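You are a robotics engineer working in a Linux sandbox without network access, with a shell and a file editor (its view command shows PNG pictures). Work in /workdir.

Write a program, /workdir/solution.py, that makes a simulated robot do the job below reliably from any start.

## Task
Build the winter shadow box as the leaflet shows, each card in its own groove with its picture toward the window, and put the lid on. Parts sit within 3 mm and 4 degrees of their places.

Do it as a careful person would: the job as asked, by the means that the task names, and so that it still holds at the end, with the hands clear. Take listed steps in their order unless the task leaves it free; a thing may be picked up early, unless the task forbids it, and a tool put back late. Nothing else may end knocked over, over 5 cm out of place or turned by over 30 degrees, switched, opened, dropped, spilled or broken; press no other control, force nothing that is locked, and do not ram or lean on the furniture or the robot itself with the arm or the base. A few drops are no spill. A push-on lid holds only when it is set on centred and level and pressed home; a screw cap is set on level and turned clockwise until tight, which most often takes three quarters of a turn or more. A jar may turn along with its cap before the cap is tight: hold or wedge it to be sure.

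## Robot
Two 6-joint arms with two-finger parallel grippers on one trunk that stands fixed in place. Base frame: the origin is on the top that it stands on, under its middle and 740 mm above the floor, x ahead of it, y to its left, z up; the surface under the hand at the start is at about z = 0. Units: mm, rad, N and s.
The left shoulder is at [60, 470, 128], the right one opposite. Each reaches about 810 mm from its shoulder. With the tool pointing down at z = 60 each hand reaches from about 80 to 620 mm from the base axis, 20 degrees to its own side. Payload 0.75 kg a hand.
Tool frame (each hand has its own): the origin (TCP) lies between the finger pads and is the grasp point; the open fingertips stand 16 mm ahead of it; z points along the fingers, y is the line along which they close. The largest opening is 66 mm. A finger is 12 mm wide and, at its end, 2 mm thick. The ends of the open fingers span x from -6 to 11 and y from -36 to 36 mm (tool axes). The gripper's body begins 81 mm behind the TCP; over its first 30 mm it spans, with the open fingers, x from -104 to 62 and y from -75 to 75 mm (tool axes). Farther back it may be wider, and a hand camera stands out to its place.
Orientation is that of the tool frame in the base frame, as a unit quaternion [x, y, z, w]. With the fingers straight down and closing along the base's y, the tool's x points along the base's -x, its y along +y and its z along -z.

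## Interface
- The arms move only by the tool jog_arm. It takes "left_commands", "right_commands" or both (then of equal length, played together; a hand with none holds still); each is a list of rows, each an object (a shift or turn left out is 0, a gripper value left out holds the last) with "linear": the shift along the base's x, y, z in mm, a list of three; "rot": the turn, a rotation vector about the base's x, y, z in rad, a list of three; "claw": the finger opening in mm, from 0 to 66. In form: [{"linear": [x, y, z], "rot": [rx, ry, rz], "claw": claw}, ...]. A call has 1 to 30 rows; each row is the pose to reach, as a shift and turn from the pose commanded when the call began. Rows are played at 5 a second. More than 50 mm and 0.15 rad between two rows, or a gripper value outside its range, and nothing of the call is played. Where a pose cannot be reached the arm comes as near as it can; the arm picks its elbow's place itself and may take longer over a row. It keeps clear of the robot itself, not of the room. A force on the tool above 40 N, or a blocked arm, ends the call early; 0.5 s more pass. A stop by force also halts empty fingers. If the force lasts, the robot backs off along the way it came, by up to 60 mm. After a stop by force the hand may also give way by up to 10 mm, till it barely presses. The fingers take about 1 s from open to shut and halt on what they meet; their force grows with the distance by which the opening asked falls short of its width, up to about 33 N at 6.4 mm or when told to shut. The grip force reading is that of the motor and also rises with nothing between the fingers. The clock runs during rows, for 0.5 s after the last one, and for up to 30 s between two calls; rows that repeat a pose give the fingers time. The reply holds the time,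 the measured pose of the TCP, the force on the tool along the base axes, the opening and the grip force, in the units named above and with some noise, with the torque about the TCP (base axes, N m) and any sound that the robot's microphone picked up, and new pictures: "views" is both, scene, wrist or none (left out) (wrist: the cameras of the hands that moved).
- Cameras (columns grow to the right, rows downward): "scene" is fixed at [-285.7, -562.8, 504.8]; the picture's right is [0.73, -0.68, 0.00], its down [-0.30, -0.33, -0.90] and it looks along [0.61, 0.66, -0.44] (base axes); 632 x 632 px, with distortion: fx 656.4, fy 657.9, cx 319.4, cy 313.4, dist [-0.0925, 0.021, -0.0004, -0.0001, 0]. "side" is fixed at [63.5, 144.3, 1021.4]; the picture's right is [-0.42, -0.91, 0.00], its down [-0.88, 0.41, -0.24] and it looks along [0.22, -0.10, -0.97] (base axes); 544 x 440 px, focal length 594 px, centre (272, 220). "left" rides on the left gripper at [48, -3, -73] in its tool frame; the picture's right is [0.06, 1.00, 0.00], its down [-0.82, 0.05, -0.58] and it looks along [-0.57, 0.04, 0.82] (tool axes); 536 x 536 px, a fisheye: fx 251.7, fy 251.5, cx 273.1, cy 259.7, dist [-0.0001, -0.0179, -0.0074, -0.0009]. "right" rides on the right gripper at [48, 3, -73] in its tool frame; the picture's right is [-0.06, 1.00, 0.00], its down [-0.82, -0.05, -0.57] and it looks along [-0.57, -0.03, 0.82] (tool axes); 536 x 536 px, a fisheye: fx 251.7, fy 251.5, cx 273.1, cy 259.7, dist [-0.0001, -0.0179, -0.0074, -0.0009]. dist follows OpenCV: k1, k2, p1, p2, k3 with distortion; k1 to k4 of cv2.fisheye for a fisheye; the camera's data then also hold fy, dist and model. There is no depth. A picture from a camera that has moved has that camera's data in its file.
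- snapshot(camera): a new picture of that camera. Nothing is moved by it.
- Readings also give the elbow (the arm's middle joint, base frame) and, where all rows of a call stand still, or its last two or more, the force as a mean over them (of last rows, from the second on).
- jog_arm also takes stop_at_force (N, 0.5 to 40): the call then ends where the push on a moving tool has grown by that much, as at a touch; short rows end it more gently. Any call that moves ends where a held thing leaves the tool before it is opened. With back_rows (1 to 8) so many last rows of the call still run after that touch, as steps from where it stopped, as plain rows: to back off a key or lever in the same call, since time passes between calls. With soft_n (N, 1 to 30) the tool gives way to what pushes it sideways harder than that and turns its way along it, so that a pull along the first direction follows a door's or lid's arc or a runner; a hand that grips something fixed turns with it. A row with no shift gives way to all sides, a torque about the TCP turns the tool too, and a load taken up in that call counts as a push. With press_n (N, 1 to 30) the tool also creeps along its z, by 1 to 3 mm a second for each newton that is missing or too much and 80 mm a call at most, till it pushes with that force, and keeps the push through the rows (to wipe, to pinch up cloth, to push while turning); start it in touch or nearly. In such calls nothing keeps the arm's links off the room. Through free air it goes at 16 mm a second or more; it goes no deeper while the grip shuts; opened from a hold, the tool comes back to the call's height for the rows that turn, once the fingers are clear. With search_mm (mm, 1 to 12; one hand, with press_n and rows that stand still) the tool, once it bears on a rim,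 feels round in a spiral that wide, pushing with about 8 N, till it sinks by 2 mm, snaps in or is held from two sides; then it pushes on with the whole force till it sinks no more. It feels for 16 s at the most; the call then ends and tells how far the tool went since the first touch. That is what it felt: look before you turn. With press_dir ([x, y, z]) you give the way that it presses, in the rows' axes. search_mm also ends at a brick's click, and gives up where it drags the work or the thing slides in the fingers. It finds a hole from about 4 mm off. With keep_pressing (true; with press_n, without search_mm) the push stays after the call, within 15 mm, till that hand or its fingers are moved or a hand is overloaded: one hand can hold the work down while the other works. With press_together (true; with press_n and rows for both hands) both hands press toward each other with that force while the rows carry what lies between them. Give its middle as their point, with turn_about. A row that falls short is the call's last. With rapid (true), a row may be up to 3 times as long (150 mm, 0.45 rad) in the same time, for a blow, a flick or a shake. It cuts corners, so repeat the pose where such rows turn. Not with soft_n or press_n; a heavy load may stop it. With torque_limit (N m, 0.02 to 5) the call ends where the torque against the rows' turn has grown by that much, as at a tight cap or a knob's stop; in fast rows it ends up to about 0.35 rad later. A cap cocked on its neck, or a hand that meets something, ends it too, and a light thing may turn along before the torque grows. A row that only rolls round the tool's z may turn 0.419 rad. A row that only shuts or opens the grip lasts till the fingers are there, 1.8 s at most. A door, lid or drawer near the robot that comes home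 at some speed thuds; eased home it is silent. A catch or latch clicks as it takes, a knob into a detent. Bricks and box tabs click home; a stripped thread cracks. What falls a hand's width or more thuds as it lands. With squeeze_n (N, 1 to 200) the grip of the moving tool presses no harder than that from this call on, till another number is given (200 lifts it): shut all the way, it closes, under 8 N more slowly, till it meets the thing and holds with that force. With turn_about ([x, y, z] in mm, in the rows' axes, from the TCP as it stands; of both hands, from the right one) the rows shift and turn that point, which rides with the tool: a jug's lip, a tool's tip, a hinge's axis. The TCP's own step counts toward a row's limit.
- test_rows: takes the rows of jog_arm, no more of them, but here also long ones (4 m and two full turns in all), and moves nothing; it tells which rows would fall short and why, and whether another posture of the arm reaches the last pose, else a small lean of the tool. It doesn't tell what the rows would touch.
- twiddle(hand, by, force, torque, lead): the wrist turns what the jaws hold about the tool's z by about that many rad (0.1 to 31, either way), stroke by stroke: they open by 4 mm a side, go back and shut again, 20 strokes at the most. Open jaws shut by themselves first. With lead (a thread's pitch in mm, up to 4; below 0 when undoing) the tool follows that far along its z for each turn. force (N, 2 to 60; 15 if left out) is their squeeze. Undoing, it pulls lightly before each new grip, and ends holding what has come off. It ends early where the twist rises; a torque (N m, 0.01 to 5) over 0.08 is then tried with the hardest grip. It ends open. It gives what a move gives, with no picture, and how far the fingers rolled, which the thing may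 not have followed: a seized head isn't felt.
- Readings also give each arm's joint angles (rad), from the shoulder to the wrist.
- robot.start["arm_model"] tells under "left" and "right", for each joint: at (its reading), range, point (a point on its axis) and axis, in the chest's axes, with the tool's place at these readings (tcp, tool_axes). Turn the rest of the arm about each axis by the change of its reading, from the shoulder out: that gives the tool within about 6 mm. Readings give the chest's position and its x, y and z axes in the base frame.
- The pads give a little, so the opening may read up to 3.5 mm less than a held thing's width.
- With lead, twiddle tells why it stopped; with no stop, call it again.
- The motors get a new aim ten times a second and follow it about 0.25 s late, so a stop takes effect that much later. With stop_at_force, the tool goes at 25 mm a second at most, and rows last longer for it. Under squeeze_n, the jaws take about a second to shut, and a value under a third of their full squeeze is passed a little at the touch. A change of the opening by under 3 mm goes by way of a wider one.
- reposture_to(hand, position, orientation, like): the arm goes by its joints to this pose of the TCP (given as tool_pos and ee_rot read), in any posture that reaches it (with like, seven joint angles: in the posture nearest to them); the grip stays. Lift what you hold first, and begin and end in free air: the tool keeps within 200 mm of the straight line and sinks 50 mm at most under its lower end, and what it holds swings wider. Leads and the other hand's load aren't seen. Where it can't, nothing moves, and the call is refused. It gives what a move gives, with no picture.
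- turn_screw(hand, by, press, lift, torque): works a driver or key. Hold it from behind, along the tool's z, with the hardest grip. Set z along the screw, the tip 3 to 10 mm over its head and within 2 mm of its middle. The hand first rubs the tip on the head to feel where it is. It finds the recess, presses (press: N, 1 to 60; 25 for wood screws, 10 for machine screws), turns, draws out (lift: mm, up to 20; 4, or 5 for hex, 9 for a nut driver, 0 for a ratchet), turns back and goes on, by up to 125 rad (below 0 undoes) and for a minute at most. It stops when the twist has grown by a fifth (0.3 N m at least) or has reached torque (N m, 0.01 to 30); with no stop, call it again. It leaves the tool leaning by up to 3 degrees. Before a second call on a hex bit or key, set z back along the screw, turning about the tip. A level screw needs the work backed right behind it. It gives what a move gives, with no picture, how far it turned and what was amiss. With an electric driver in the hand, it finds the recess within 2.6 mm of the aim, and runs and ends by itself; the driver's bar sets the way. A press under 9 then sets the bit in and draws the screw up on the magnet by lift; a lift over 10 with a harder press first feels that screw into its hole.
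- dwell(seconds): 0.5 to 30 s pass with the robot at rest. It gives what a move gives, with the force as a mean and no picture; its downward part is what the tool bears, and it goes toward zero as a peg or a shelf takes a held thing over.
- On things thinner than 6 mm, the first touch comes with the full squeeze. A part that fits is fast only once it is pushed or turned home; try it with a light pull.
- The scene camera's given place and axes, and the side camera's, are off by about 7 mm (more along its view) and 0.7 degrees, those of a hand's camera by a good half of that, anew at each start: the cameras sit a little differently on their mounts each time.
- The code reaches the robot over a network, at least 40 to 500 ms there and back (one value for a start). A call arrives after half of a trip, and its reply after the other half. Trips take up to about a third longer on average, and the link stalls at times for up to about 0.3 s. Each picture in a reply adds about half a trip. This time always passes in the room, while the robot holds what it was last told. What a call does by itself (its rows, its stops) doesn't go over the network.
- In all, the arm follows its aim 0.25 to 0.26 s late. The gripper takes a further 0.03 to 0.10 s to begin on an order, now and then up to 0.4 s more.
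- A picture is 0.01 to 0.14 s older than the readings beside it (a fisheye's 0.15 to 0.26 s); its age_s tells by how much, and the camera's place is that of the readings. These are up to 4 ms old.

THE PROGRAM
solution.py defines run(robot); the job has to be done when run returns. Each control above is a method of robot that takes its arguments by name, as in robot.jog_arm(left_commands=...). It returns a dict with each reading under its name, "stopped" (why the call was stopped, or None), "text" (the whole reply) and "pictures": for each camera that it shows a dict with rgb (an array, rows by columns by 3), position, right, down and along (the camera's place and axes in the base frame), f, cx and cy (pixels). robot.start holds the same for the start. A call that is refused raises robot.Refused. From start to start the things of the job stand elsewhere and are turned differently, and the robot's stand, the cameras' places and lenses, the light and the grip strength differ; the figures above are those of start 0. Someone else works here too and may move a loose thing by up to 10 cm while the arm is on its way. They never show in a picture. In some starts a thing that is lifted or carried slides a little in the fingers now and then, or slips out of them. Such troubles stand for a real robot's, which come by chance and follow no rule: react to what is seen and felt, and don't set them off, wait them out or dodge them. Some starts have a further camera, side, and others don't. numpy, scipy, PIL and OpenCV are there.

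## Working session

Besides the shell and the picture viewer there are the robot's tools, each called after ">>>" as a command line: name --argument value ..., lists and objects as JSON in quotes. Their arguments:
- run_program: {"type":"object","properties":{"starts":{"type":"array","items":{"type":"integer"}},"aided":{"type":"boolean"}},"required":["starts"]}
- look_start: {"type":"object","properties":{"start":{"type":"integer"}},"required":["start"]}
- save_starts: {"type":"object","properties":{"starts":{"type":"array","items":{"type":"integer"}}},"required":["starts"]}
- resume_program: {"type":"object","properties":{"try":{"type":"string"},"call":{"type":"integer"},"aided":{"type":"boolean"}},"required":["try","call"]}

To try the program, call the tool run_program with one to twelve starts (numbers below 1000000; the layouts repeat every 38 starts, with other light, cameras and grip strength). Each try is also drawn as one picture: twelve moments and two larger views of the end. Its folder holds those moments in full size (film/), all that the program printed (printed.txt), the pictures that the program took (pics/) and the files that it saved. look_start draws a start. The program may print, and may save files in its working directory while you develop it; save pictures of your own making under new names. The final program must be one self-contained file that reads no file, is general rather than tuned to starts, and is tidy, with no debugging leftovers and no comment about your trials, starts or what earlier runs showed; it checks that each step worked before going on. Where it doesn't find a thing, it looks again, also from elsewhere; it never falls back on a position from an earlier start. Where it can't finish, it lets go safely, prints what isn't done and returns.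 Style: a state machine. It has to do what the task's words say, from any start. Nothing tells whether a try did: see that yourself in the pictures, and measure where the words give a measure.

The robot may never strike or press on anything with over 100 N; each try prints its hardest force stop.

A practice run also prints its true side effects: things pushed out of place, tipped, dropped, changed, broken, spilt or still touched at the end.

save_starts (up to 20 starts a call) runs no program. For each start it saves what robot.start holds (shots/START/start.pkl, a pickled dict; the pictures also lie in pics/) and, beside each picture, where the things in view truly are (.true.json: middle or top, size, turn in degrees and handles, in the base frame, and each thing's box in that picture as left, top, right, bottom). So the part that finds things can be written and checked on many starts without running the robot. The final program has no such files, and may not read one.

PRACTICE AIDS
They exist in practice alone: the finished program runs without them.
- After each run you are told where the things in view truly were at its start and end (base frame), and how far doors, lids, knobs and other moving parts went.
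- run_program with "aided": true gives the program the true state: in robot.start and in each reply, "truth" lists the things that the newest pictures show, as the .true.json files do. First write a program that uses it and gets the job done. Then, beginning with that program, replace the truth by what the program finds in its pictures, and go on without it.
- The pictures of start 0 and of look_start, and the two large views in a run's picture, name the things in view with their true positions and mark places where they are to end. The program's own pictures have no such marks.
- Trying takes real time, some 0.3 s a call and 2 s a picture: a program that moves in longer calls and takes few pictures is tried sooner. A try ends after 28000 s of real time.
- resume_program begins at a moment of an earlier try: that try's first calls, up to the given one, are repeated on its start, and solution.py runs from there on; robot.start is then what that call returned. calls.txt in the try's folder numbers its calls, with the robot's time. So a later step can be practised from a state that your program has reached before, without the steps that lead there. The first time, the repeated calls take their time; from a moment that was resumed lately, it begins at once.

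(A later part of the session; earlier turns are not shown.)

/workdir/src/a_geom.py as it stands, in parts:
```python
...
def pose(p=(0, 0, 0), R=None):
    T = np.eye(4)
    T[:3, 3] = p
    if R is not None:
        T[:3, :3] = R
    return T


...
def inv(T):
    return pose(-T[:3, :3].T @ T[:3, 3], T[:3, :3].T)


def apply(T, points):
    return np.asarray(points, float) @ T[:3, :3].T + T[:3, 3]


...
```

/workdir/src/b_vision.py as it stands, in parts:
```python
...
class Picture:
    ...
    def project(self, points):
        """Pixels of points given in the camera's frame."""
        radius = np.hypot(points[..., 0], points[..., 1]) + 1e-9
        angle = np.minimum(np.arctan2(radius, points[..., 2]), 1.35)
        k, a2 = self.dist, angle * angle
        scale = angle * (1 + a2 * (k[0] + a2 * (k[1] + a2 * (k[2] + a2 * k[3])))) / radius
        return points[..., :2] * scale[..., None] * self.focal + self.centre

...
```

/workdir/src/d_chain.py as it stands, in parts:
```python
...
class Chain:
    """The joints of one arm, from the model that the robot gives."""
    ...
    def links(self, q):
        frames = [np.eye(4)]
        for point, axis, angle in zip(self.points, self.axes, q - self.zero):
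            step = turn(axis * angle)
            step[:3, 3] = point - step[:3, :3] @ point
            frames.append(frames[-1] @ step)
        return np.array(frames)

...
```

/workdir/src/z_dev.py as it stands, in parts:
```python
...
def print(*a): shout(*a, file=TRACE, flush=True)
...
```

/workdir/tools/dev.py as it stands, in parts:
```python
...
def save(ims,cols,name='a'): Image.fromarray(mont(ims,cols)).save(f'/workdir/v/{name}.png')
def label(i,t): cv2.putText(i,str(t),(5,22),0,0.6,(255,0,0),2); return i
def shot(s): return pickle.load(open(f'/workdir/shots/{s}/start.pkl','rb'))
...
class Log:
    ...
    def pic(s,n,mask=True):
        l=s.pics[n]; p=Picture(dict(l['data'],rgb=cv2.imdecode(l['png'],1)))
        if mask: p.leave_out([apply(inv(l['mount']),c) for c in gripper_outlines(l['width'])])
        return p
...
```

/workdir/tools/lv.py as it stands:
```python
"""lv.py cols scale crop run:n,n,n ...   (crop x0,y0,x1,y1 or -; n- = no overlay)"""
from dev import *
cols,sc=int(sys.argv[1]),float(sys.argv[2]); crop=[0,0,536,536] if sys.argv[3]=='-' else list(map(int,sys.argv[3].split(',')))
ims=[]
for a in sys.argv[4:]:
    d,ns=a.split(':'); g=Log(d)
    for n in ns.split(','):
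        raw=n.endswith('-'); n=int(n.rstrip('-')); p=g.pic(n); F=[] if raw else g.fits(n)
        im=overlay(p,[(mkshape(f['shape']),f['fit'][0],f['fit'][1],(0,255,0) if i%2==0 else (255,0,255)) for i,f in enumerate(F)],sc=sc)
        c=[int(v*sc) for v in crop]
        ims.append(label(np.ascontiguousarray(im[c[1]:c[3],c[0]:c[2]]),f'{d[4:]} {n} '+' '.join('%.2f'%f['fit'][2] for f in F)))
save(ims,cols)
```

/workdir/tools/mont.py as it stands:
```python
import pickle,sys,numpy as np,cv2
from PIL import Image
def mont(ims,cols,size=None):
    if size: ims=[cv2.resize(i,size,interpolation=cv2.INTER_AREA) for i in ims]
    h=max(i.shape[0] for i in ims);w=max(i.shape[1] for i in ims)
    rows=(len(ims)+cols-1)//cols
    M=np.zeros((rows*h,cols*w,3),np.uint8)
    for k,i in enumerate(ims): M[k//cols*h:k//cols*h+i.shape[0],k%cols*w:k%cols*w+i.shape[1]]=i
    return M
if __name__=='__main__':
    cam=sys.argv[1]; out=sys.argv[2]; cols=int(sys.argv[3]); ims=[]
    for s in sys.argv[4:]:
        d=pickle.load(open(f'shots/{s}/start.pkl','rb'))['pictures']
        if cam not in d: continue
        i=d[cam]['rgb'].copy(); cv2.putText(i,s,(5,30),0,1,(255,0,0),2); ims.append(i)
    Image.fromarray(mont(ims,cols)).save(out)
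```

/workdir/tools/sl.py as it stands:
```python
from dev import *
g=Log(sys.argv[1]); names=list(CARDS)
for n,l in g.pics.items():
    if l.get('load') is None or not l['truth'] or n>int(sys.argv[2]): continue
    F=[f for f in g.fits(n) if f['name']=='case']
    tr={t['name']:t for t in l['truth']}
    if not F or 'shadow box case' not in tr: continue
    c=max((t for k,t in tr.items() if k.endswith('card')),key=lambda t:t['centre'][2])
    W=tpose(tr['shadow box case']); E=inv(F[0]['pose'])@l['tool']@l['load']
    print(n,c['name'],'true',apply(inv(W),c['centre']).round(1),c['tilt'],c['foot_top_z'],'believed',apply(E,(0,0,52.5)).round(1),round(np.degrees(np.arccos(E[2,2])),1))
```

```bash
cd /workdir && grep -v "^== \(choose\|carry\)" runs/016_start2/trace.txt | sed -n '24,400p' | sed 's/  */ /g' | grep -v "rack 0\.\|lowered \(70\|45\)" | cut -c1-125
```

```text
 width 1.2 [-1.67 -0.74 -0.02 -0.34 0.33 0.06]
== aim_card 0
 pic20 l case 0.68 miss [-0.95 -0.57 0.85 -0.16 0.14 0.04] sur 2 at [251.1 87.4 -1. ] -87.6 
 corner [-2 0] 0.0
 pic21 l case 0.60 miss [-0.33 0. 0.23 -0.04 -0.01 0.05] sur 1 at [251.1 87.4 -1. ] -87.6 
 corner [-2 0] 0.0
 aim [ 3.06 -1.68 -11.13 -0.07 -0. -0.06]
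 pic22 l case 0.61 miss [ 0.16 -0.33 0.01 -0.03 -0.05 -0.03] sur 1 at [251. 87.4 -1. ] -87.6 
 corner [-2 0] 0.0
 aim [ 0.21 -0.6 -0.54 -0.49 0.13 -0.11]
 pic23 l case 0.62 miss [-0.1 0.05 0.16 -0. 0.04 0.02] sur 0 at [251. 87.4 -1. ] -87.6 
 corner [-2 1] 0.0
 aim [-0.38 -0.29 0.64 -0.42 0.06 -0.1 ]
== enter_card 0
 lowered 92 [ 0.12 0.09 0.83 -0.03 -0.11 0.25] [ 8.5 -15.7 6.7]
 corner [-2 0] 0.0
== lower_card 0
 lowered 19.0 [-0.97 0.59 -0.52 0.34 0.05 0.14] [ 1.8 -3. 5.2]
== check_card 0
 pic25 l case 0.66 miss [-0.15 -0.5 0.38 0.06 -0.09 -0.01] sur 1 at [250.9 87.4 -0.9] -87.6 
 seated [-2 0]
== pick_card 1
 sky [('left', -1, 10, 25, 14)]
 width 1.2 [-0.46 0.91 0.97 0.37 0.19 -0.03]
== aim_card 1
 pic28 l case 0.78 miss [ 0.07 0.21 0.5 -0.16 -0.04 0.09] sur 1 at [250.6 87.6 -0.8] -87.6 
 corner [-1 2] 0.0
 pic29 l case 0.75 miss [ 0.22 0.14 -0.36 0.05 -0.07 0.08] sur 2 at [250.7 87.5 -0.8] -87.6 
 corner [-1 2] 0.0
 aim [ -2.16 0.4 -10.4 0.03 0.26 0.04]
 pic30 l case 0.75 miss [ 0.01 -0.31 -0.05 -0.07 -0.02 -0.03] sur 1 at [250.6 87.5 -0.8] -87.6 
 corner [-1 1] 0.0
 aim [ 0.75 -0.08 -0.86 -0.03 -0.09 0.14]
== enter_card 1
 lowered 92 [-0.49 -0.41 -0.16 -0.17 0.18 -0.13] [-5.8 9.8 -6.4]
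 corner [-1 1] 0.0
== lower_card 1
 lowered 7 [ 0.87 0.45 0.23 0.1 -0.15 0.05] [ 1.8 -2. 5.1]
== check_card 1
 pic32 l case 0.71 miss [ 0.18 0.27 0.39 -0.13 -0.06 0.3 ] sur 3 at [250.7 87.6 -0.8] -87.6 
 seated [-2 0]
== pick_card 2
 mountain [('left', 1, 0, 32, 14)]
 width 1.2 [ 0.26 1.72 0.89 0.37 -0.05 0.07]
== aim_card 2
 pic35 l case 0.73 miss [-0.43 0.08 0.11 0.12 0.02 0.01] sur 0 at [250.5 87.7 -0.7] -87.6 
 corner [-11 -9] 0.0
== inspect_card 2
 pic36 r case 0.65 miss [ 1.85 1.43 -2.27 -0.01 -0.55 -0.75] sur 10 at [250.6 87.7 -0.7] -87.8 
 card fits [0.76 0.77 0.74 0.75 0.25 0.7 0.21 0.24]
 in hand [ 2. 1.1 -4.73 -0.19 -3.2 0.53]
 grip [ 1. 3.27 29.99 11.87] corner [1 4]
== aim_card 2
 pic38 l case 0.76 miss [ 0.1 0.3 0.13 0.08 0.06 -0.02] sur 1 at [250.7 87.7 -0.7] -87.8 
 corner [1 4] 2.5
 pic39 l case 0.73 miss [-0.32 -0.17 0.21 -0.07 0.09 0.09] sur 1 at [250.6 87.7 -0.7] -87.8 
 corner [1 4] 2.5
 aim [ 3.41 -1.04 -10.91 -0.05 -0.2 0.03]
 pic40 l case 0.73 miss [ 0.09 0.11 -0.09 -0. 0.08 0.04] sur 0 at [250.7 87.7 -0.7] -87.8 
 corner [1 4] 2.5
 aim [ 0.67 0.2 0.07 0.21 -0.38 0.28]
== enter_card 2
 lowered 92 [ 0.35 0.55 -0.98 -0.03 0.06 0.11] [ 8.4 -17.2 8.2]
 corner [1 4] 2.5
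== lower_card 2
 lowered 5 [-1.04 0.71 0.3 0.09 -0.23 -0.03] [ 1.6 -4.5 5.3]
== check_card 2
 pic42 l case 0.73 miss [-0.41 -0.3 0.18 -0.02 -0.05 -0.17] sur 1 at [250.6 87.7 -0.7] -87.8 
 seated [-3 1]
== pick_card 3
 forest [('right', 1, 15, 20, 14)]
 width 1.2 [-0. 2.12 1.19 0.23 0.07 -0.1 ]
== aim_card 3
 pic45 r case 0.77 miss [-0.4 -1.71 0.5 0.45 0.21 -0.05] sur 8 at [251.6 87.9 -1.2] -87.7 
 corner [-3 0] 0.0
 pic46 r case 0.75 miss [-0.3 -0.33 0.05 0.3 0.15 0.02] sur 3 at [251.7 87.9 -1.2] -87.7 
 corner [-3 1] 0.0
 aim [ 1.64 -1.49 -12.71 -0.02 -0.18 -0.1 ]
 pic47 r case 0.74 miss [-0.24 -0.14 0.17 0.18 0.19 -0.05] sur 2 at [251.7 87.9 -1.3] -87.7 
 corner [-4 -1] 0.0
 aim [-2.01 -0.95 5.63 0.14 0.44 0.01]
 pic48 r case 0.75 miss [ 0.39 -0.51 0.04 0.03 0.06 0.02] sur 4 at [251.7 87.9 -1.3] -87.7 
 corner [-3 1] 0.0
 aim [ 0.04 -0.44 -2.61 -0.12 -0.44 -0.05]
 pic49 r case 0.75 miss [-0.3 -0.13 0.15 0.05 0.04 -0.04] sur 1 at [251.7 87.9 -1.3] -87.7 
 corner [-4 0] 0.0
 aim [ 0.12 0.25 -1.2 0.13 -0.35 -0.02]
== enter_card 3
 lowered 92 [ 0.88 -0.71 -8.5 -0.45 -0.92 0.16] [ -6.7 -20.9 -5.3]
== back_out 3
== inspect_card 3
 pic50 l case 0.69 miss [ 0.93 0.97 0.24 0.02 0.11 -0.01] sur 2 at [251.9 87.9 -1.1] -87.7 
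 card fits [0.59 0.58 0.58 0.48 0.5 0.24 0.3 0.24]
 in hand [-8.27 -6.21 0.27 0.65 -0.11 1.82]
 grip [ 1. 15.04 28.17 15.5 ] corner [-7 -4]
== aim_card 3
 pic52 r case 0.77 miss [-0.04 -0.23 -0.09 0.14 0.12 0. ] sur 1 at [251.9 87.9 -1.2] -87.7 
 corner [-7 -4] -5.5
 pic53 r case 0.74 miss [-0.08 -0.28 0.02 0.06 0.13 -0.07] sur 1 at [251.9 87.9 -1.2] -87.7 
 corner [-8 -4] -5.5
 aim [ 3.07 -0.31 -7.25 0.03 -0.16 -0.04]
 pic54 r case 0.73 miss [ 0.31 0.1 -0.08 0.19 0.12 -0.1 ] sur 2 at [251.9 87.8 -1.2] -87.7 
 corner [-12 -10] -5.5
== inspect_card 3
 pic55 l case 0.71 miss [ 0.4 0.46 -0.05 -0.06 0.08 -0.11] sur 1 at [252.1 87.8 -1.2] -87.7 
 card fits [0.59 0.6 0.56 0.59 0.44 0.31 0.25 0.21]
 in hand [ 5.55 -0.42 0.64 0.71 -2.94 -0.63]
 grip [ 1. 17.99 22.48 17.3 ] corner [-6 -4]
== aim_card 3
 pic57 r case 0.76 miss [ 0.04 -0.39 -0.05 0.11 -0.05 -0.05] sur 1 at [252. 87.8 -1.2] -87.8 
 corner [-6 -4] -5.0
 pic58 r case 0.75 miss [-0.31 -0.16 0.33 0.08 0.06 0.07] sur 1 at [252.1 87.9 -1.2] -87.7 
 corner [-6 -3] -5.0
 aim [ 3.15 1.25 -8.8 0.21 -0.47 0.02]
 pic59 r case 0.74 miss [ 1.76 1.54 -0.06 -0.03 0.05 -1.47] sur 3 at [253.6 86.3 -1.2] -89.2 
 corner [-6 -4] -5.0
 aim [ 1.83 1.54 -0.8 0.11 0.03 -1.63]
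 pic60 r case 0.74 miss [ 0.31 0.23 0.17 0.08 0.19 -0.07] sur 3 at [253.7 86.2 -1.2] -89.2 
 corner [-6 -3] -5.0
 aim [ 0.2 -0.29 0.16 -0.06 0.53 0.01]
== enter_card 3
 lowered 92 [ 1.4 1.94 1.38 -0.17 -0.1 -0.49] [ -4.6 -10.9 -3.9]
 corner [-5 -2] -5.0
== lower_card 3
 lowered 10.30323651239327 [ 2.28 -0.45 1.96 0.11 -0.13 0.15] [1.3 3.9 4.2]
== check_card 3
 pic62 r case 0.74 miss [ 0.23 0.82 0.15 0.02 -0. -0.53] sur 7 at [254. 86. -1.2] -89.4 
 seated [-2 0]
== pick_card 4
 village [('left', 1, 0, 32, 14)]
 width 1.2 [ 0.01 -0.02 0.96 0.01 0.04 0.25]
== aim_card 4
 pic65 l case 0.82 miss [-0.39 0.65 -0.08 -0.09 -0.03 -0.35] sur 2 at [254. 86.1 -1.1] -89.5 
 corner [-3 0] 0.0
 pic66 l case 0.80 miss [ 0.05 0.54 0.02 0.02 -0.04 -0.02] sur 1 at [254.1 86.1 -1.1] -89.5 
 corner [-3 0] 0.0
 aim [ 1.93 2.07 -11.52 -0.03 -0.31 -0.05]
 pic67 l case 0.77 miss [ 0.06 -0.24 0.11 0. 0. -0.07] sur 1 at [254.1 86.1 -1.1] -89.5 
 corner [-3 0] 0.0
 aim [-0.24 -0.48 -0.17 -0.59 -0.16 -0.02]
== enter_card 4
 lowered 92 [-0.06 0.62 -0.57 -0.27 -0.26 -0.04] [ 8.5 -15.4 6.7]
 corner [-3 0] 0.0
== lower_card 4
 lowered 7 [-0.57 0.86 -1.03 0.19 0.02 0.21] [ 1.6 -3. 4.8]
== check_card 4
 pic69 l case 0.73 miss [ 0.6 -0.36 0.27 0.1 -0.1 0.2 ] sur 2 at [254. 85.9 -1.1] -89.4 
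 seated [-2 1]
== pick_card 5
 snowman [('left', -1, 0, 32, 14)]
 width 1.2 [ 3.81 0.93 3.01 -0.16 -0.81 -0.03]
== aim_card 5
 pic72 l case 0.75 miss [ 0.05 0.14 -0.02 0.52 0.08 0.25] sur 6 at [254.1 85.9 -1.1] -89.4 
 corner [-7 -5] 0.0
== inspect_card 5
 pic73 r case 0.66 miss [ 1.49 -0.11 -1.08 -0.22 -0.2 0.08] sur 3 at [254.6 86.1 -1.2] -89.3 
 card fits [0.55 0.55 0.55 0.45 0.29 0.21 0.24 0.21]
 in hand [ 0.15 -2.1 -1.6 0.2 1.81 -0.2 ]
 grip [-1. 1.01 34.67 16.01] corner [-2 0]
== aim_card 5
 pic75 l case 0.73 miss [ 0.2 -0.22 0.04 0.14 0.01 0.04] sur 1 at [254.5 86. -1.1] -89.3 
 corner [-2 0] -1.0
 pic76 l case 0.73 miss [ 0.03 0.03 0.15 -0.07 -0.04 0.01] sur 0 at [254.5 86. -1.1] -89.3 
 corner [-2 0] -1.0
 aim [-2.39 -0.37 -8.92 -0.01 0.18 -0.04]
 pic77 l case 0.73 miss [-0.31 -0.01 0.19 -0.18 0.05 0. ] sur 2 at [254.5 86.1 -1.1] -89.3 
 corner [-3 0] -1.0
 aim [-0.34 -0.19 0.22 0.11 -0.05 -0.02]
== enter_card 5
 lowered 92 [-1.89 0.65 -2.01 0.02 0.52 0.18] [-3.8 6.1 -3.4]
 corner [-2 0] -1.0
== lower_card 5
 lowered 9.012702086091736 [-1.34 0.59 0.57 -0.03 -0.05 0.17] [-1. 1.5 1.9]
== check_card 5
 pic79 l case 0.76 miss [ 0.11 0.13 0.28 -0.14 0.03 0.06] sur 1 at [254.5 86.1 -1.1] -89.3 
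 seated [-1 1]
== pick_card 6
 tree [('right', 1, 10, 25, 14)]
 width 1.2 [-0.97 0.36 -0.44 0. 0.13 -0.16]
== aim_card 6
 pic82 r case 0.72 miss [-0.14 -0.81 -0.92 0.01 0.04 0.09] sur 2 at [254.6 86.1 -1.2] -89.2 
 corner [-7 -4] 0.0
== inspect_card 6
 pic83 l case 0.75 miss [ 0.41 0.82 0.36 -0.08 -0.02 0.11] sur 2 at [254.7 86.1 -1.2] -89.2 
 card fits [0.61 0.59 0.61 0.56 0.38 0.29 0.24 0.29]
 in hand [-5.18 -4.14 -0.06 -1.13 -1.56 1.79]
 grip [ 1. 11.43 30.91 14.3 ] corner [-8 -5]
== aim_card 6
 pic85 r case 0.73 miss [ 0.15 -0.59 -0.17 0.13 -0.1 0.04] sur 1 at [254.6 86.1 -1.2] -89.2 
 corner [-8 -5] -6.5
 pic86 r case 0.73 miss [-0.13 -0.01 0.05 0.1 0.03 0.01] sur 0 at [254.6 86.1 -1.2] -89.2 
 corner [-8 -6] -6.5
 aim [ 2.76 0.54 -11.12 0.21 -0.48 0.24]
 pic87 r case 0.75 miss [ 0.04 0.17 -0.09 0.17 0.09 0.09] sur 1 at [254.7 86.1 -1.2] -89.2 
 corner [-10 -8] -6.5
== inspect_card 6
 pic88 l case 0.74 miss [-0.11 0.63 0.2 -0.07 0.05 0.08] sur 1 at [254.8 86.2 -1.2] -89.2 
 card fits [0.59 0.59 0.56 0.55 0.29 0.26 0.27 0.27]
 in hand [ 0.41 -3.13 -1.33 -0.27 -1.81 1.46]
 grip [ 1. 13.25 30.51 13.94] corner [-5 -3]
== aim_card 6
 pic90 r case 0.73 miss [ 0.04 -0.94 -0.62 0.05 0.01 0.1 ] sur 3 at [254.7 86.1 -1.2] -89.2 
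 corner [-6 -4] -4.0
 pic91 r case 0.74 miss [-0.07 0.1 -0.11 0.14 0.03 0.11] sur 1 at [254.7 86.2 -1.2] -89.2 
 corner [-6 -4] -4.0
 aim [ 1.06 -2.26 -9.77 -0.25 0.06 0.1 ]
 pic92 r case 0.77 miss [ 2.38 -3.27 0.2 0.08 -0.03 2.65] sur 9 at [251.7 83.8 -1.2] -86.6 
 corner [-5 -3] -4.0
 aim [ 2.65 -2.89 -0.49 -0.59 0.18 2.35]
 pic93 r case 0.77 miss [ 1.99 -3.1 0.05 0.04 0.05 2.48] sur 8 at [248.8 81.7 -1.1] -84.2 
 corner [-5 -2] -4.0
 aim [ 2.93 -2.96 1.22 -0.67 0.12 2.6 ]
 pic94 r case 0.76 miss [ 1.47 -2.56 -0.2 0.01 -0.01 2.09] sur 5 at [246.4 80. -1.2] -82.1 
 corner [-4 -2] -4.0
 aim [ 2.89 -2.96 0.71 -0.78 0.01 2.03]
== enter_card 6
 lowered 92 [ 2.88 1.71 -1.3 -0.27 -0.41 -0.34] [ -5.6 -13.8 -5.7]
 corner [-3 -1] -4.0
== lower_card 6
 lowered 6.940640326102681 [ 2.62 0.47 0.98 -0.02 -0.51 -0.22] [-1. 3.6 5.4]
== check_card 6
 pic96 r case 0.70 miss [ 1.09 -0.91 -0.05 0.06 -0.11 0.94] sur 17 at [246.2 79.3 -1.1] -81.7 
 seated [-5 -2]
== pick_card 7
 arch [('left', 1, 0, 32, 14)]
 width 1.3 [ 0.48 -0.63 0.99 -0.36 0.03 0.13]
== aim_card 7
 pic99 l case 0.80 miss [ 0.53 0.06 -0.14 0.02 -0.04 0.53] sur 4 at [246.1 79.1 -1.1] -81.5 
 corner [-1 2] 0.0
 pic100 l case 0.79 miss [ 0.22 -0.35 0.11 0.03 -0.11 0.3 ] sur 3 at [246. 79. -1.1] -81.4 
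 corner [-1 2] 0.0
 aim [ 3.29 -0.44 -10.81 -0.11 -0.21 -0.08]
 pic101 l case 0.79 miss [-0.16 -0.55 0.44 0.06 0.13 0.11] sur 2 at [245.8 79. -1. ] -81.4 
 corner [-1 2] 0.0
 aim [-0.28 -0.62 0.8 -0.24 -0.04 -0.03]
 pic102 l case 0.80 miss [ 0.22 0.28 -0.02 0.01 0.04 0.06] sur 1 at [245.9 78.9 -1. ] -81.4 
 corner [-1 2] 0.0
 aim [-0.36 0.17 -0.31 -0.45 0.09 -0.03]
== enter_card 7
 lowered 92 [ -3.31 0.91 -10.04 -0.27 1.48 0.19] [ 5.6 -17.1 13.7]
== back_out 7
== inspect_card 7
 pic103 r case 0.53 miss [ 0.84 -2.66 -0.99 -0.26 -0.37 0.86] sur 16 at [245.7 78.6 -1.1] -81.2 
 card fits [0.77 0.76 0.77 0.72 0.58 0.34 0.33 0.32]
 in hand [-1.13 1.24 -4.08 0.02 -0.27 0.11]
 grip [ 1. 0.24 32.62 11.05] corner [ 7 10]
== aim_card 7
 pic105 l case 0.79 miss [ 0.89 -1.7 -0.33 -0.06 -0.08 1.06] sur 23 at [245.3 78.4 -1.1] -81.0 
 corner [7 9] 8.5
 pic106 l case 0.79 miss [ 0.44 -0.46 0.32 0.05 0.03 0.5 ] sur 7 at [245.2 78.3 -1.1] -80.9 
 corner [7 9] 8.5
 aim [ 2.06 0.66 -11.37 0.02 0.1 0.22]
 pic107 l case 0.73 miss [ 0.24 -0.63 0.23 0.04 0.06 0.34] sur 5 at [245.1 78.2 -1.1] -80.9 
 corner [7 9] 8.5
 aim [-0.26 -0.08 -0.85 0.04 0.03 0.15]
== enter_card 7
 lowered 92 [-0.79 0.61 -1.41 0.12 0.18 -0.17] [ 5.5 -17.3 6.9]
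 corner [7 9] 8.5
== lower_card 7
 lowered 16.088184501449472 [-1.35 0.57 -1.66 -0.19 0.5 -0.07] [ 0.2 -3.6 6.6]
== check_card 7
 pic109 l case 0.71 miss [ 0.8 -1.72 0.37 0.01 -0.05 0.57] sur 13 at [244.7 77.9 -1.1] -80.7 
 seated [-2 0]
== pick_lid 8
 lid right 15 
 pic110 r case 0.80 miss [ 0.54 -1.15 -0.11 -0.32 -0.02 0.7 ] sur 12 at [244.2 77.6 -1.1] -80.6 
 pic111 r lid 0.87 miss [-1.91 1.15 0.19 0.07 0.62 0.11] sur 4 at [ 347.3 -258.5 0.2] 171.9 
 pic112 r lid 0.80 miss [-0.43 0.78 0. -0.04 0.18 0.11] sur 2 at [ 347.5 -258.9 0.2] 171.9 
 width 22.6
== set_lid 8
 lid in hand 0.63 [ 0.04 0.24 0.13 -0.49 0.02 0.08]
 lid in hand 0.65 [ 0.06 0.04 -0.16 0.18 0.01 -0.01]
 aimed True [ 0.11 -0.09 1.26 0.23 0.11 -0.05]
 down 3 [ 0.72 0.01 -5.71 0.05 -0.07 -0.03] [ 6.4 21.8 4.7]
 down -2 [ 1.06 -0.02 -4.74 -0.25 -0.65 -0.1 ] [ 6. 21.1 4.9]
 down -7 [ 1.13 0.1 -2.34 -0.22 -0.76 -0.1 ] [ -3.9 -10.8 5.8]
 lid in hand 0.7 [-0.44 -0.18 0.07 -0.12 1.02 0.34]
== check_lid 8
 pic116 r lid 0.70 miss [-0.48 -0.8 -1.91 0. -1.66 -0.18] sur 2 at [243.1 78.6 126.4] -80.5 
 lid on case [-1.14 -1.06 0.5 0.09 0.17 0.12]
== finish 8
```

```bash
cd /workdir/tools && python3 lv.py 4 1 80,0,480,400 016_start2:36,50,55,73,83,88,103 && python3 sl.py 016_start2 110 | sed 's/  */ /g' | awk '$1>=45' | cut -c1-120
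```

```text
45 forest card true [ 4.6 10.8 212. ] 4 [155.0, 269.0] believed [ 4.6 6.9 212.4] 4.2
46 forest card true [ 1.4 7.9 201. ] 5 [143.0, 258.0] believed [ 1.4 6.6 200.6] 4.6
47 forest card true [ 3.4 7.8 182. ] 4 [125.0, 239.0] believed [ 3.2 6.4 182.2] 4.0
48 forest card true [ 2.4 6.9 190. ] 5 [133.0, 248.0] believed [ 2.9 5.5 190.3] 4.7
49 forest card true [ 2.3 5.9 189. ] 5 [131.0, 247.0] believed [ 2.3 5.3 189. ] 4.7
52 forest card true [ 9.4 7.5 213. ] 5 [155.0, 270.0] believed [ 1.3 5.8 213.7] 4.6
53 forest card true [ 7.4 6.6 194. ] 5 [137.0, 252.0] believed [ -0.3 5.7 195.2] 4.5
54 forest card true [ 10.4 6.5 188. ] 2 [134.0, 242.0] believed [ 0.4 5.3 189.9] 4.8
57 forest card true [ 6.4 6.7 205. ] 4 [148.0, 261.0] believed [ 4.1 5.5 206.9] 3.7
58 forest card true [ 2.3 5.9 194. ] 5 [137.0, 252.0] believed [ -0. 4.3 197. ] 4.8
59 forest card true [ 3.1 4.9 187. ] 4 [129.0, 244.0] believed [ 0.4 4. 188.6] 4.3
60 forest card true [ 4.1 6.9 186. ] 4 [129.0, 242.0] believed [ 1.5 5.8 187.7] 3.8
65 village card true [ 3.9 -7.1 210. ] 4 [153.0, 267.0] believed [ 4.2 -6.9 211.2] 4.2
66 village card true [ 0.9 -7. 198. ] 5 [140.0, 256.0] believed [ 1.4 -7.3 199.4] 4.6
67 village card true [ 1.9 -5. 187. ] 5 [129.0, 244.0] believed [ 2.5 -5.7 187.9] 4.5
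72 snowman card true [ -2.6 -16.9 208. ] 3 [153.0, 263.0] believed [ 0.1 -16.5 211.1] 4.5
75 snowman card true [ -2.6 -16.9 207. ] 4 [150.0, 263.0] believed [ -1.7 -16.7 208.1] 4.0
76 snowman card true [ -1.6 -17. 195. ] 4 [138.0, 253.0] believed [ -0.6 -16.1 196.9] 4.5
77 snowman card true [ -2.6 -16.9 186. ] 4 [129.0, 243.0] believed [ -1.9 -16.2 187.7] 4.2
82 tree card true [ 4.1 -27.2 207. ] 1 [153.0, 260.0] believed [ 3.1 -28. 208.2] 4.0
85 tree card true [ 10. -28.4 207. ] 3 [152.0, 263.0] believed [ 4.7 -29.1 209.7] 3.9
86 tree card true [ 6.1 -27.2 196. ] 3 [140.0, 253.0] believed [ 0.7 -27.8 199. ] 4.8
87 tree card true [ 8. -28.3 189. ] 2 [134.0, 244.0] believed [ 1.9 -28.3 191.8] 5.0
90 tree card true [ 8.1 -27.3 206. ] 3 [149.0, 262.0] believed [ 3.6 -27.6 207.1] 4.1
91 tree card true [ 6.1 -25.2 196. ] 3 [139.0, 252.0] believed [ 1.7 -25.5 197.5] 4.3
92 tree card true [ 3.2 -25.3 187. ] 4 [130.0, 243.0] believed [ -0.5 -25.1 188.6] 4.1
93 tree card true [ 2.9 -25.5 185. ] 4 [128.0, 242.0] believed [ -0.9 -25. 186.8] 4.2
94 tree card true [ 3. -25.8 186. ] 4 [129.0, 243.0] believed [ -0.7 -25.2 187.2] 4.3
99 arch card true [ 2.9 -41.1 211. ] 4 [154.0, 267.0] believed [ 4.2 -40.9 211.3] 3.8
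100 arch card true [ -0.7 -38.5 198. ] 4 [141.0, 256.0] believed [ 0. -38.3 198.8] 4.5
101 arch card true [ 1.3 -38.8 187. ] 4 [130.0, 244.0] believed [ 2.3 -38.3 187.1] 4.4
102 arch card true [ 1.1 -39.8 188. ] 4 [131.0, 244.0] believed [ 2.5 -39. 188. ] 4.2
105 arch card true [ 2.9 -37.2 215. ] 6 [156.0, 273.0] believed [ 4.3 -37.9 210.1] 4.1
106 arch card true [ 0.6 -38.8 203. ] 6 [145.0, 262.0] believed [ 1.1 -39.3 199.2] 4.2
107 arch card true [ 1.8 -38. 193. ] 6 [134.0, 251.0] believed [ 2.6 -38.6 188.6] 4.3
```

View /workdir/v/a.png

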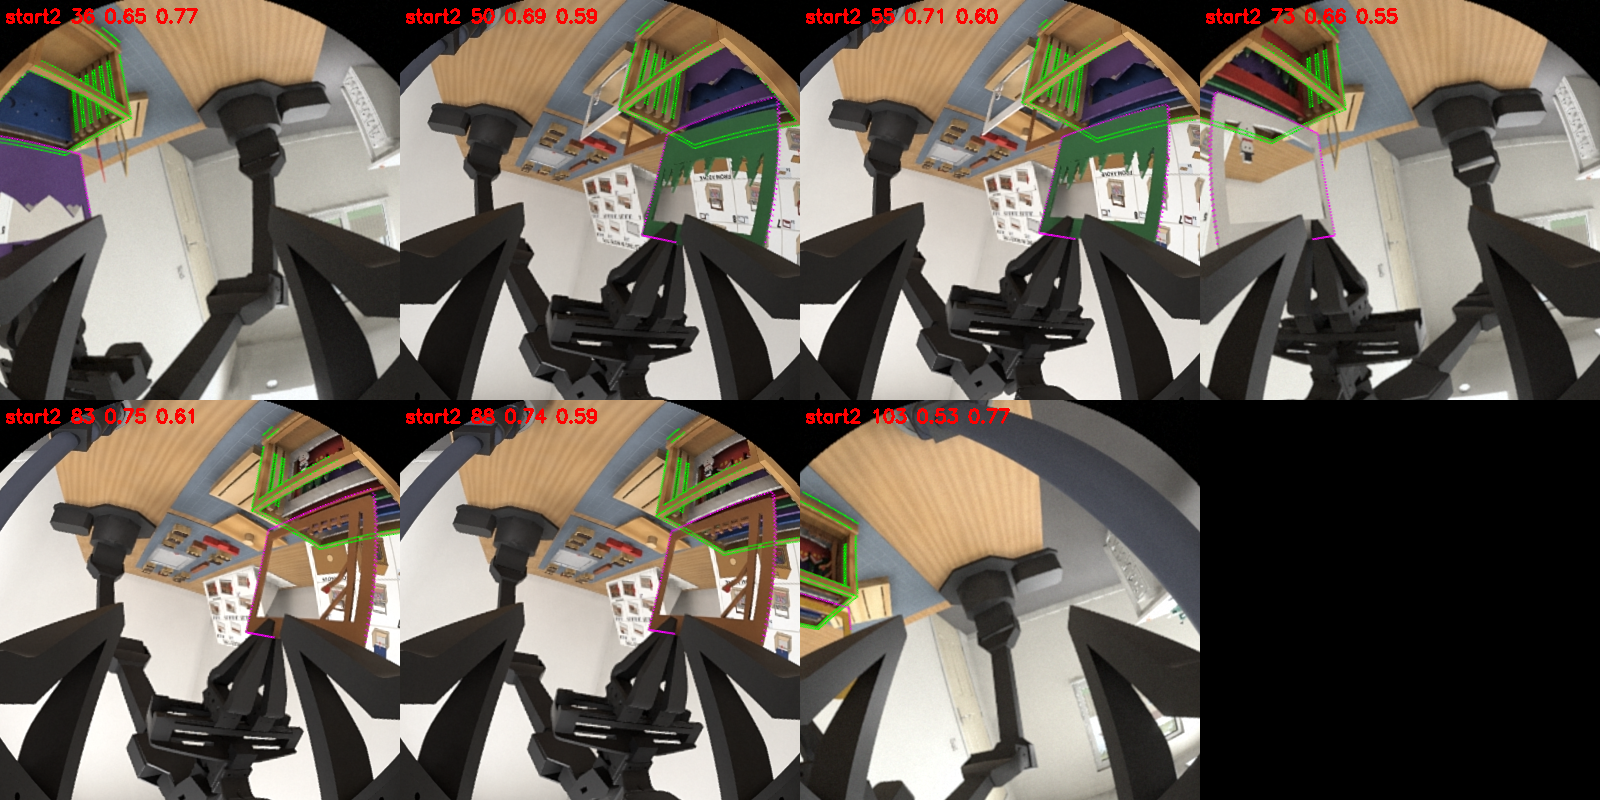

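```bash
cd /workdir/tools && cat > nc.py <<'EOF'
from dev import *
ims=[]
for d in sys.argv[1:]:
    d,ns=d.split(':'); g=Log(d)
    for n in map(int,ns.split(',')):
        l=g.pics[n]; p=g.pic(n); H=l['load']; e=np.sign(H[0,0]); C=inv(l['mount'])@H
        c=np.round(p.project(apply(C,(e*65,0,0)))).astype(int); S=5; x0,y0=c[0]-20,c[1]-25
        im=cv2.resize(p.rgb[y0:y0+70,x0:x0+40],None,fx=S,fy=S,interpolation=cv2.INTER_CUBIC)
        for s in (-1,1):
            for u in p.project(apply(C,[(e*65,s,z) for z in (0,30,60,105)]+[(e*x,s,105) for x in (60,55)])):
                cv2.circle(im,tuple(np.round(((u-[x0,y0]+.5)*S-.5)*16).astype(int)),14,(0,255,0),-1,cv2.LINE_AA,4)
        ims.append(label(im,n))
save(ims,8)
EOF
python3 nc.py 016_start2:23,30,40,49,67,77,102,107; grep -A12 "== hand_over" ../runs/016_start0/trace.txt | sed 's/  */ /g' | grep -v "aim\|carry\|case" | cut -c1-110 | head -40; grep -A30 "== pick_lid" ../runs/016_start0/trace.txt | sed 's/  */ /g' | cut -c1-110
```

```text
== hand_over 1
 card fits [0.68 0.68 0.69 0.69 0.28 0.18 0.21 0.19]
 second look 0.55 [ 0.05 -1.59 0.06 1.27 0. 0.52]
 width 1.2 [-0.29 -0.28 -1.5 0.01 0.37 -0.21]
 corner [-2 1] 0.0
 corner [-2 1] 0.0
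 corner [-2 1] 0.0
--
== hand_over 3
 card fits [0.74 0.73 0.73 0.72 0.24 0.36 0.23 0.25]
 second look 0.57 [-0.38 -0.16 0.27 0.23 0. 0.21]
 width 1.2 [-1.38 0.2 -0.08 -0.08 0.56 0.04]
 corner [-1 1] 0.0
 corner [-1 1] 0.0
 corner [-1 2] 0.0
--
== hand_over 5
 card fits [0.66 0.66 0.66 0.45 0.52 0.27 0.26 0.24]
 second look 0.58 [-0.21 3.4 0.12 -1.3 -0.04 0.43]
 width 1.2 [ 0.62 -0.22 -0.04 0.18 0.06 -0.15]
 corner [0 2] 0.0
 corner [0 2] 0.0
 corner [0 2] 0.0
--
== hand_over 6
 card fits [0.71 0.71 0.71 0.27 0.55 0.28 0.24 0.25]
 second look 0.51 [-0.2 0.15 0.13 -0.11 -0.02 0.34]
 width 1.2 [ 0.59 0.19 -1.05 -0.06 -0.01 0.08]
 corner [0 2] 0.0
 corner [0 2] 0.0
 corner [0 2] 0.0
== pick_lid 8
 lid right 30 
 pic92 r case 0.75 miss [ 0.81 0.25 0.14 0.03 0.47 -0.07] sur 4 at [263.3 94.5 -0.9] 81.3 
 pic93 r lid 0.74 miss [-0.04 0.06 0.53 0.03 -0.18 0. ] sur 0 at [ 175.6 -256.9 -1.5] 14.8 
 pic94 r lid 0.61 miss [-0.37 -0.58 0.57 0.1 0.08 -0.06] sur 2 at [ 175.6 -257.2 -1.3] 14.8 
 width 22.9
== set_lid 8
 lid in hand 0.77 [ 0.49 -0.18 0.41 0.55 0.46 -0.21]
 pic95 r case 0.68 miss [ 0.64 -0.25 0.38 0.31 -0.08 0.13] sur 3 at [263.4 94.6 -0.9] 81.3 
 lid in hand 0.64 [-0.21 -0.72 0.47 -0.23 -0.37 -0.02]
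 pic96 r case 0.79 miss [ 0.23 -0.09 0.05 -0.03 -0.03 -0. ] sur 0 at [263.4 94.6 -0.9] 81.3 
 aimed True [ 0.11 0.07 -0.69 0.33 0.25 -0.26]
 down 3 [ 0.1 -0.92 -7.41 -0.15 -0.56 0.21] [ 3.7 20.3 3.5]
 down -2 [ 0.44 1.18 -0.5 0.22 -0.54 -0.1 ] [-2.2 -6.5 3.2]
 down -7 [ 1.82 0.7 -0.31 -0.41 -0.92 -0.02] [-0.7 8.6 16.2]
 lid in hand 0.61 [ 0.97 1.85 -0.27 -1.62 -1.35 -0.12]
== check_lid 8
 pic98 r lid 0.63 miss [ 0.52 -1.32 -0.04 0.65 0.25 0.24] sur 0 at [263.9 95.2 126.1] -98.6 
 lid on case [-0.53 0.3 0.05 -0.48 -0.14 0.13]
== choose 8
== finish 8
```

View /workdir/v/a.png

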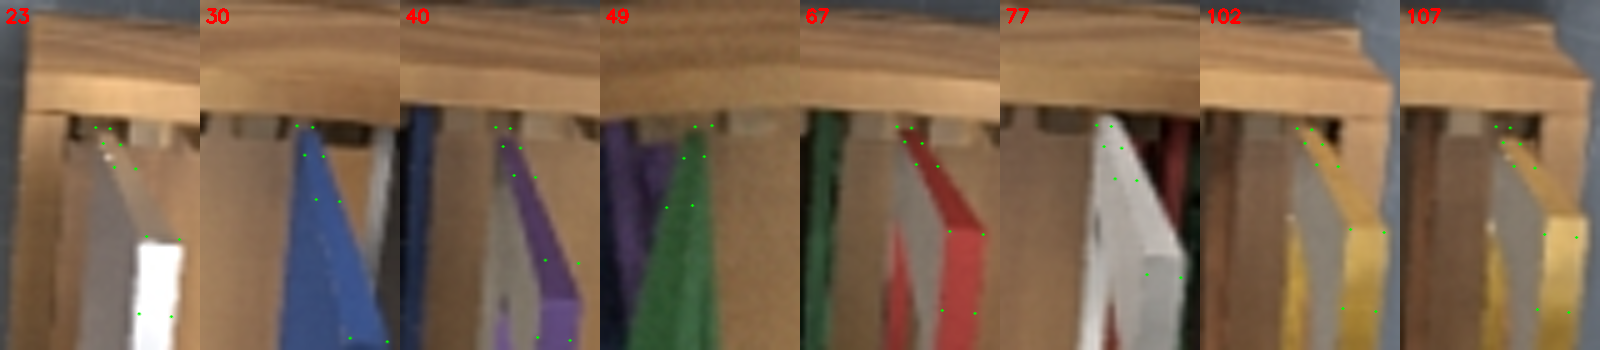

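```bash
cd /workdir/tools && cat > mv.py <<'EOF'
from dev import *
g=Log(sys.argv[1]); a,b=int(sys.argv[2]),int(sys.argv[3]); n=-1; prev=None
np.set_printoptions(precision=1,formatter={'float':'{:5.1f}'.format})
for l in g.L:
    if l['kind']=='pic': n=l['n']
    if l['kind']=='move':
        if a<=n<b: print(n,l['side'][0],l['rows'],'daim',(l['aim']-prev['aim'])*1e3,'dq',(l['q']-l['q0'])*1e3,'aim-q',(l['aim']-l['q'])*1e3,'z %.1f'%l['tool'][2,3])
        prev=l
EOF
python3 mv.py 016_start2 45 50 | cut -c1-170
```

```text
45 r 3 daim [  6.6 -100.4 169.8  -2.6 -112.6 -13.8] dq [  5.7 -62.6 160.9  -1.8 -107.0  -9.0] aim-q [  4.2 -57.2  19.4  -0.6 -16.6  -1.4] z 251.0
46 r 4 daim [  2.0 -29.6  88.7  -1.8 -60.1  -6.5] dq [  1.5 -33.5  97.8   1.3 -64.7  -6.4] aim-q [  4.5 -53.3  10.7  -3.7 -12.3  -1.7] z 240.5
46 r 3 daim [ -4.3  21.1   4.5   0.1   6.4   0.9] dq [  0.6  -0.5  20.8  -4.7  -8.0   1.2] aim-q [ -0.3 -31.7  -5.6   1.1   2.1  -2.0] z 234.0
46 r 3 daim [  0.6 -27.1  -8.8   4.5  -8.0   1.2] dq [ -0.5 -14.9   2.3   5.5  -8.8  -1.2] aim-q [  0.8 -43.9 -16.7   0.1   2.9   0.4] z 242.3
46 r 3 daim [ -0.5  40.0  12.5  -3.7   0.6  -1.2] dq [ -0.2   4.3   0.3  -2.6   0.6   0.7] aim-q [  0.4  -8.2  -4.5  -1.0   2.9  -1.5] z 239.6
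46 r 3 daim [ -0.2 -21.7  13.7   1.7  -7.3  -3.9] dq [  0.2   1.1   6.8  -2.0  -0.8   0.9] aim-q [  0.1 -31.0   2.4   2.7  -3.6  -6.3] z 236.7
46 r 3 daim [  0.2 -21.7  -6.9   1.4  -0.8  -1.2] dq [  0.2  -2.7   3.9   2.6  -3.5  -8.5] aim-q [  0.1 -50.0  -8.3   1.5  -0.9   1.0] z 237.1
46 r 3 daim [  0.2  20.1  -5.8  -0.9  -3.6   5.1] dq [ -0.4  -1.4  -2.3  -1.7  -4.7   5.1] aim-q [  0.6 -28.5 -11.8   2.3   0.2   1.0] z 239.0
46 r 4 daim [ -0.4  -1.4   7.5  -1.7  10.0  -1.6] dq [ -0.1  -0.8  14.3  -2.3  -2.0   0.2] aim-q [  0.3 -29.0 -18.7   2.9  12.2  -0.7] z 234.5
46 r 4 daim [ -0.1  -0.8  -4.6   2.8   0.0   0.2] dq [  0.1   0.5  -6.5   5.9   8.7  -4.0] aim-q [  0.2 -30.3 -16.8  -0.3   3.5   3.5] z 236.2
46 r 3 daim [  0.1   0.5  -3.5  -3.5  -6.5   1.1] dq [ -0.3   1.2  -0.4  -0.1 -11.5   1.8] aim-q [  0.6 -31.1 -19.9  -3.7   8.6   2.8] z 236.3
46 r 4 daim [ -0.3   1.2  -4.9  -1.5   7.6  -3.1] dq [ -0.3  -0.5 -26.5   0.1  25.1  -1.3] aim-q [  0.5 -29.4   1.7  -5.2  -8.9   1.1] z 244.3
46 r 4 daim [ -0.3  31.6 -14.6   3.2   3.5   5.2] dq [ -0.7   4.3   3.0  -0.5 -13.9   2.1] aim-q [  1.0  -2.0 -15.9  -1.4   8.5   4.2] z 241.7
46 r 4 daim [ -0.7 -26.5  28.3  -0.5  -2.0  -4.0] dq [  0.2   4.7  16.6  -4.0   3.8   0.2] aim-q [  0.1 -33.3  -4.2   2.0   2.7  -0.0] z 232.9
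47 r 3 daim [  0.5 -25.5  -8.5   3.3 -11.8  -0.0] dq [  1.2 -11.2  -0.4   0.8  -2.1   3.3] aim-q [ -1.0 -45.0 -17.3   5.3  -2.8  -3.1] z 239.4
48 r 3 daim [  0.8  41.8   7.5   0.7  -1.3   0.4] dq [ -0.3   5.9 -10.6   0.7  -0.1  -0.1] aim-q [  0.6  -8.1   3.0   3.5  -4.8   0.2] z 241.1
48 r 4 daim [ -0.3 -43.2  11.2  -4.1  -0.1  -0.1] dq [ -0.3  -4.1  20.1   0.8  -7.6  -0.2] aim-q [  0.5 -47.2  -5.9  -1.3   2.7   0.4] z 236.9
48 r 3 daim [ -0.3  19.6 -14.6   0.8   4.0  -0.2] dq [  0.1  -0.2  -0.3  -0.7  -1.4  -0.1] aim-q [  0.2 -27.4 -20.2   0.1   8.1   0.2] z 237.2
48 r 3 daim [  0.1  -0.2  -2.1   5.4   0.9  -0.1] dq [ -0.1   0.9  -4.4   0.0   3.5   0.4] aim-q [  0.3 -28.5 -17.9   5.5   5.5  -0.2] z 238.0
48 r 3 daim [ -0.1   0.9   7.8   1.9   1.5   0.4] dq [  1.0   2.0  -8.8   0.3   8.5   2.0] aim-q [ -0.8 -29.7  -1.3   7.1  -1.5  -1.9] z 239.4
49 r 8 daim [ 17.2  87.4 -80.3 -41.0  53.2  16.0] dq [ 13.5  49.6 -59.7 -31.5  45.1  14.0] aim-q [  3.7   9.1 -23.9  -4.5   8.3   0.9] z 228.3
49 r 4 daim [ -3.4  59.4 -207.4  13.2 129.7  17.3] dq [  0.9  74.5 -217.6   8.1 137.6  12.2] aim-q [ -0.6  -5.9 -13.6   0.6   0.3   6.0] z 251.1
49 l 24 daim [  2.9 -1345.9 1923.7 143.3 -1274.1 446.9] dq [1417.8 -39.7 560.3 146.0 -1391.4 184.9] aim-q [  4.4   4.0  -2.9  -8.3  -4.8  11.8] z 266.1
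```

```bash
cd /workdir/tools && cat > st.py <<'EOF'
from dev import *
for d in sys.argv[1:]:
    g=Log(d); st=shot(int(d.split('start')[1])%38); chest=pose(st["chest position"],np.array(st["chest axes"],float).T)
    ch={s:Chain(st['arm_model'][s],chest) for s in ('left','right')}
    def bend(side,q): c=ch[side]; return 2*np.arccos(min(1,np.linalg.norm(apply(c.links(q)[3],c.wrist)-c.shoulder)/c.span))
    run=[]; out=[]
    for l in g.L:
        if l['kind']=='move' and np.abs(l['q']-l['q0']).max()<0.04 and l['rows']<6: run.append(l)
        elif l['kind']=='move' and run:
            if len(run)>=1: out.append((round(bend(run[0]['side'],run[-1]['q']),2),len(run),run[0]['side'][0]))
            run=[]
    print(d,' '.join('%s%.2f:%d'%(s,b,n) for b,n,s in sorted(out) if b<1.3), '| others', np.mean([n for b,n,s in out if b>=1.3]).round(1), max(n for b,n,s in out if b>=1.3))
EOF
python3 st.py 015_start2 016_start2 016_start0; sed -n 1,3p ../runs/016_start2/calls.txt | cut -c1-200
```

```text
015_start2 r0.41:11 l0.55:1 r0.66:7 l0.67:3 l0.67:6 l0.71:3 l0.72:2 l0.76:6 r0.77:1 r0.89:1 l0.94:1 l0.97:1 l1.08:1 l1.09:4 l1.09:7 l1.15:1 l1.16:1 l1.16:1 l1.23:12 l1.24:13 l1.28:7 | others 1.7 5
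016_start2 r0.48:18 l0.56:2 l0.57:10 r0.57:12 l0.59:2 r0.60:13 r0.63:4 r0.65:9 r0.66:6 r0.69:4 l0.70:4 r0.70:6 r0.71:7 l0.72:2 l0.73:7 l0.75:6 l0.76:1 r0.76:1 r0.83:1 r0.88:1 r0.96:1 l0.97:1 l0.99:1 l1.07:1 l1.08:1 l1.09:1 l1.10:1 l1.17:1 l1.20:1 l1.20:1 l1.28:8 | others 1.2 3
016_start0 l0.62:3 l0.68:5 r0.73:2 l0.78:2 r0.80:3 l0.84:4 l1.01:1 l1.05:1 l1.09:4 l1.10:1 l1.13:1 l1.16:1 l1.18:1 l1.20:1 l1.22:1 l1.23:5 l1.26:5 l1.29:1 l1.29:1 | others 1.6 6
1 0.9 s reposture_to
2 1.6 s jog_arm
3 2.7 s reposture_to
```

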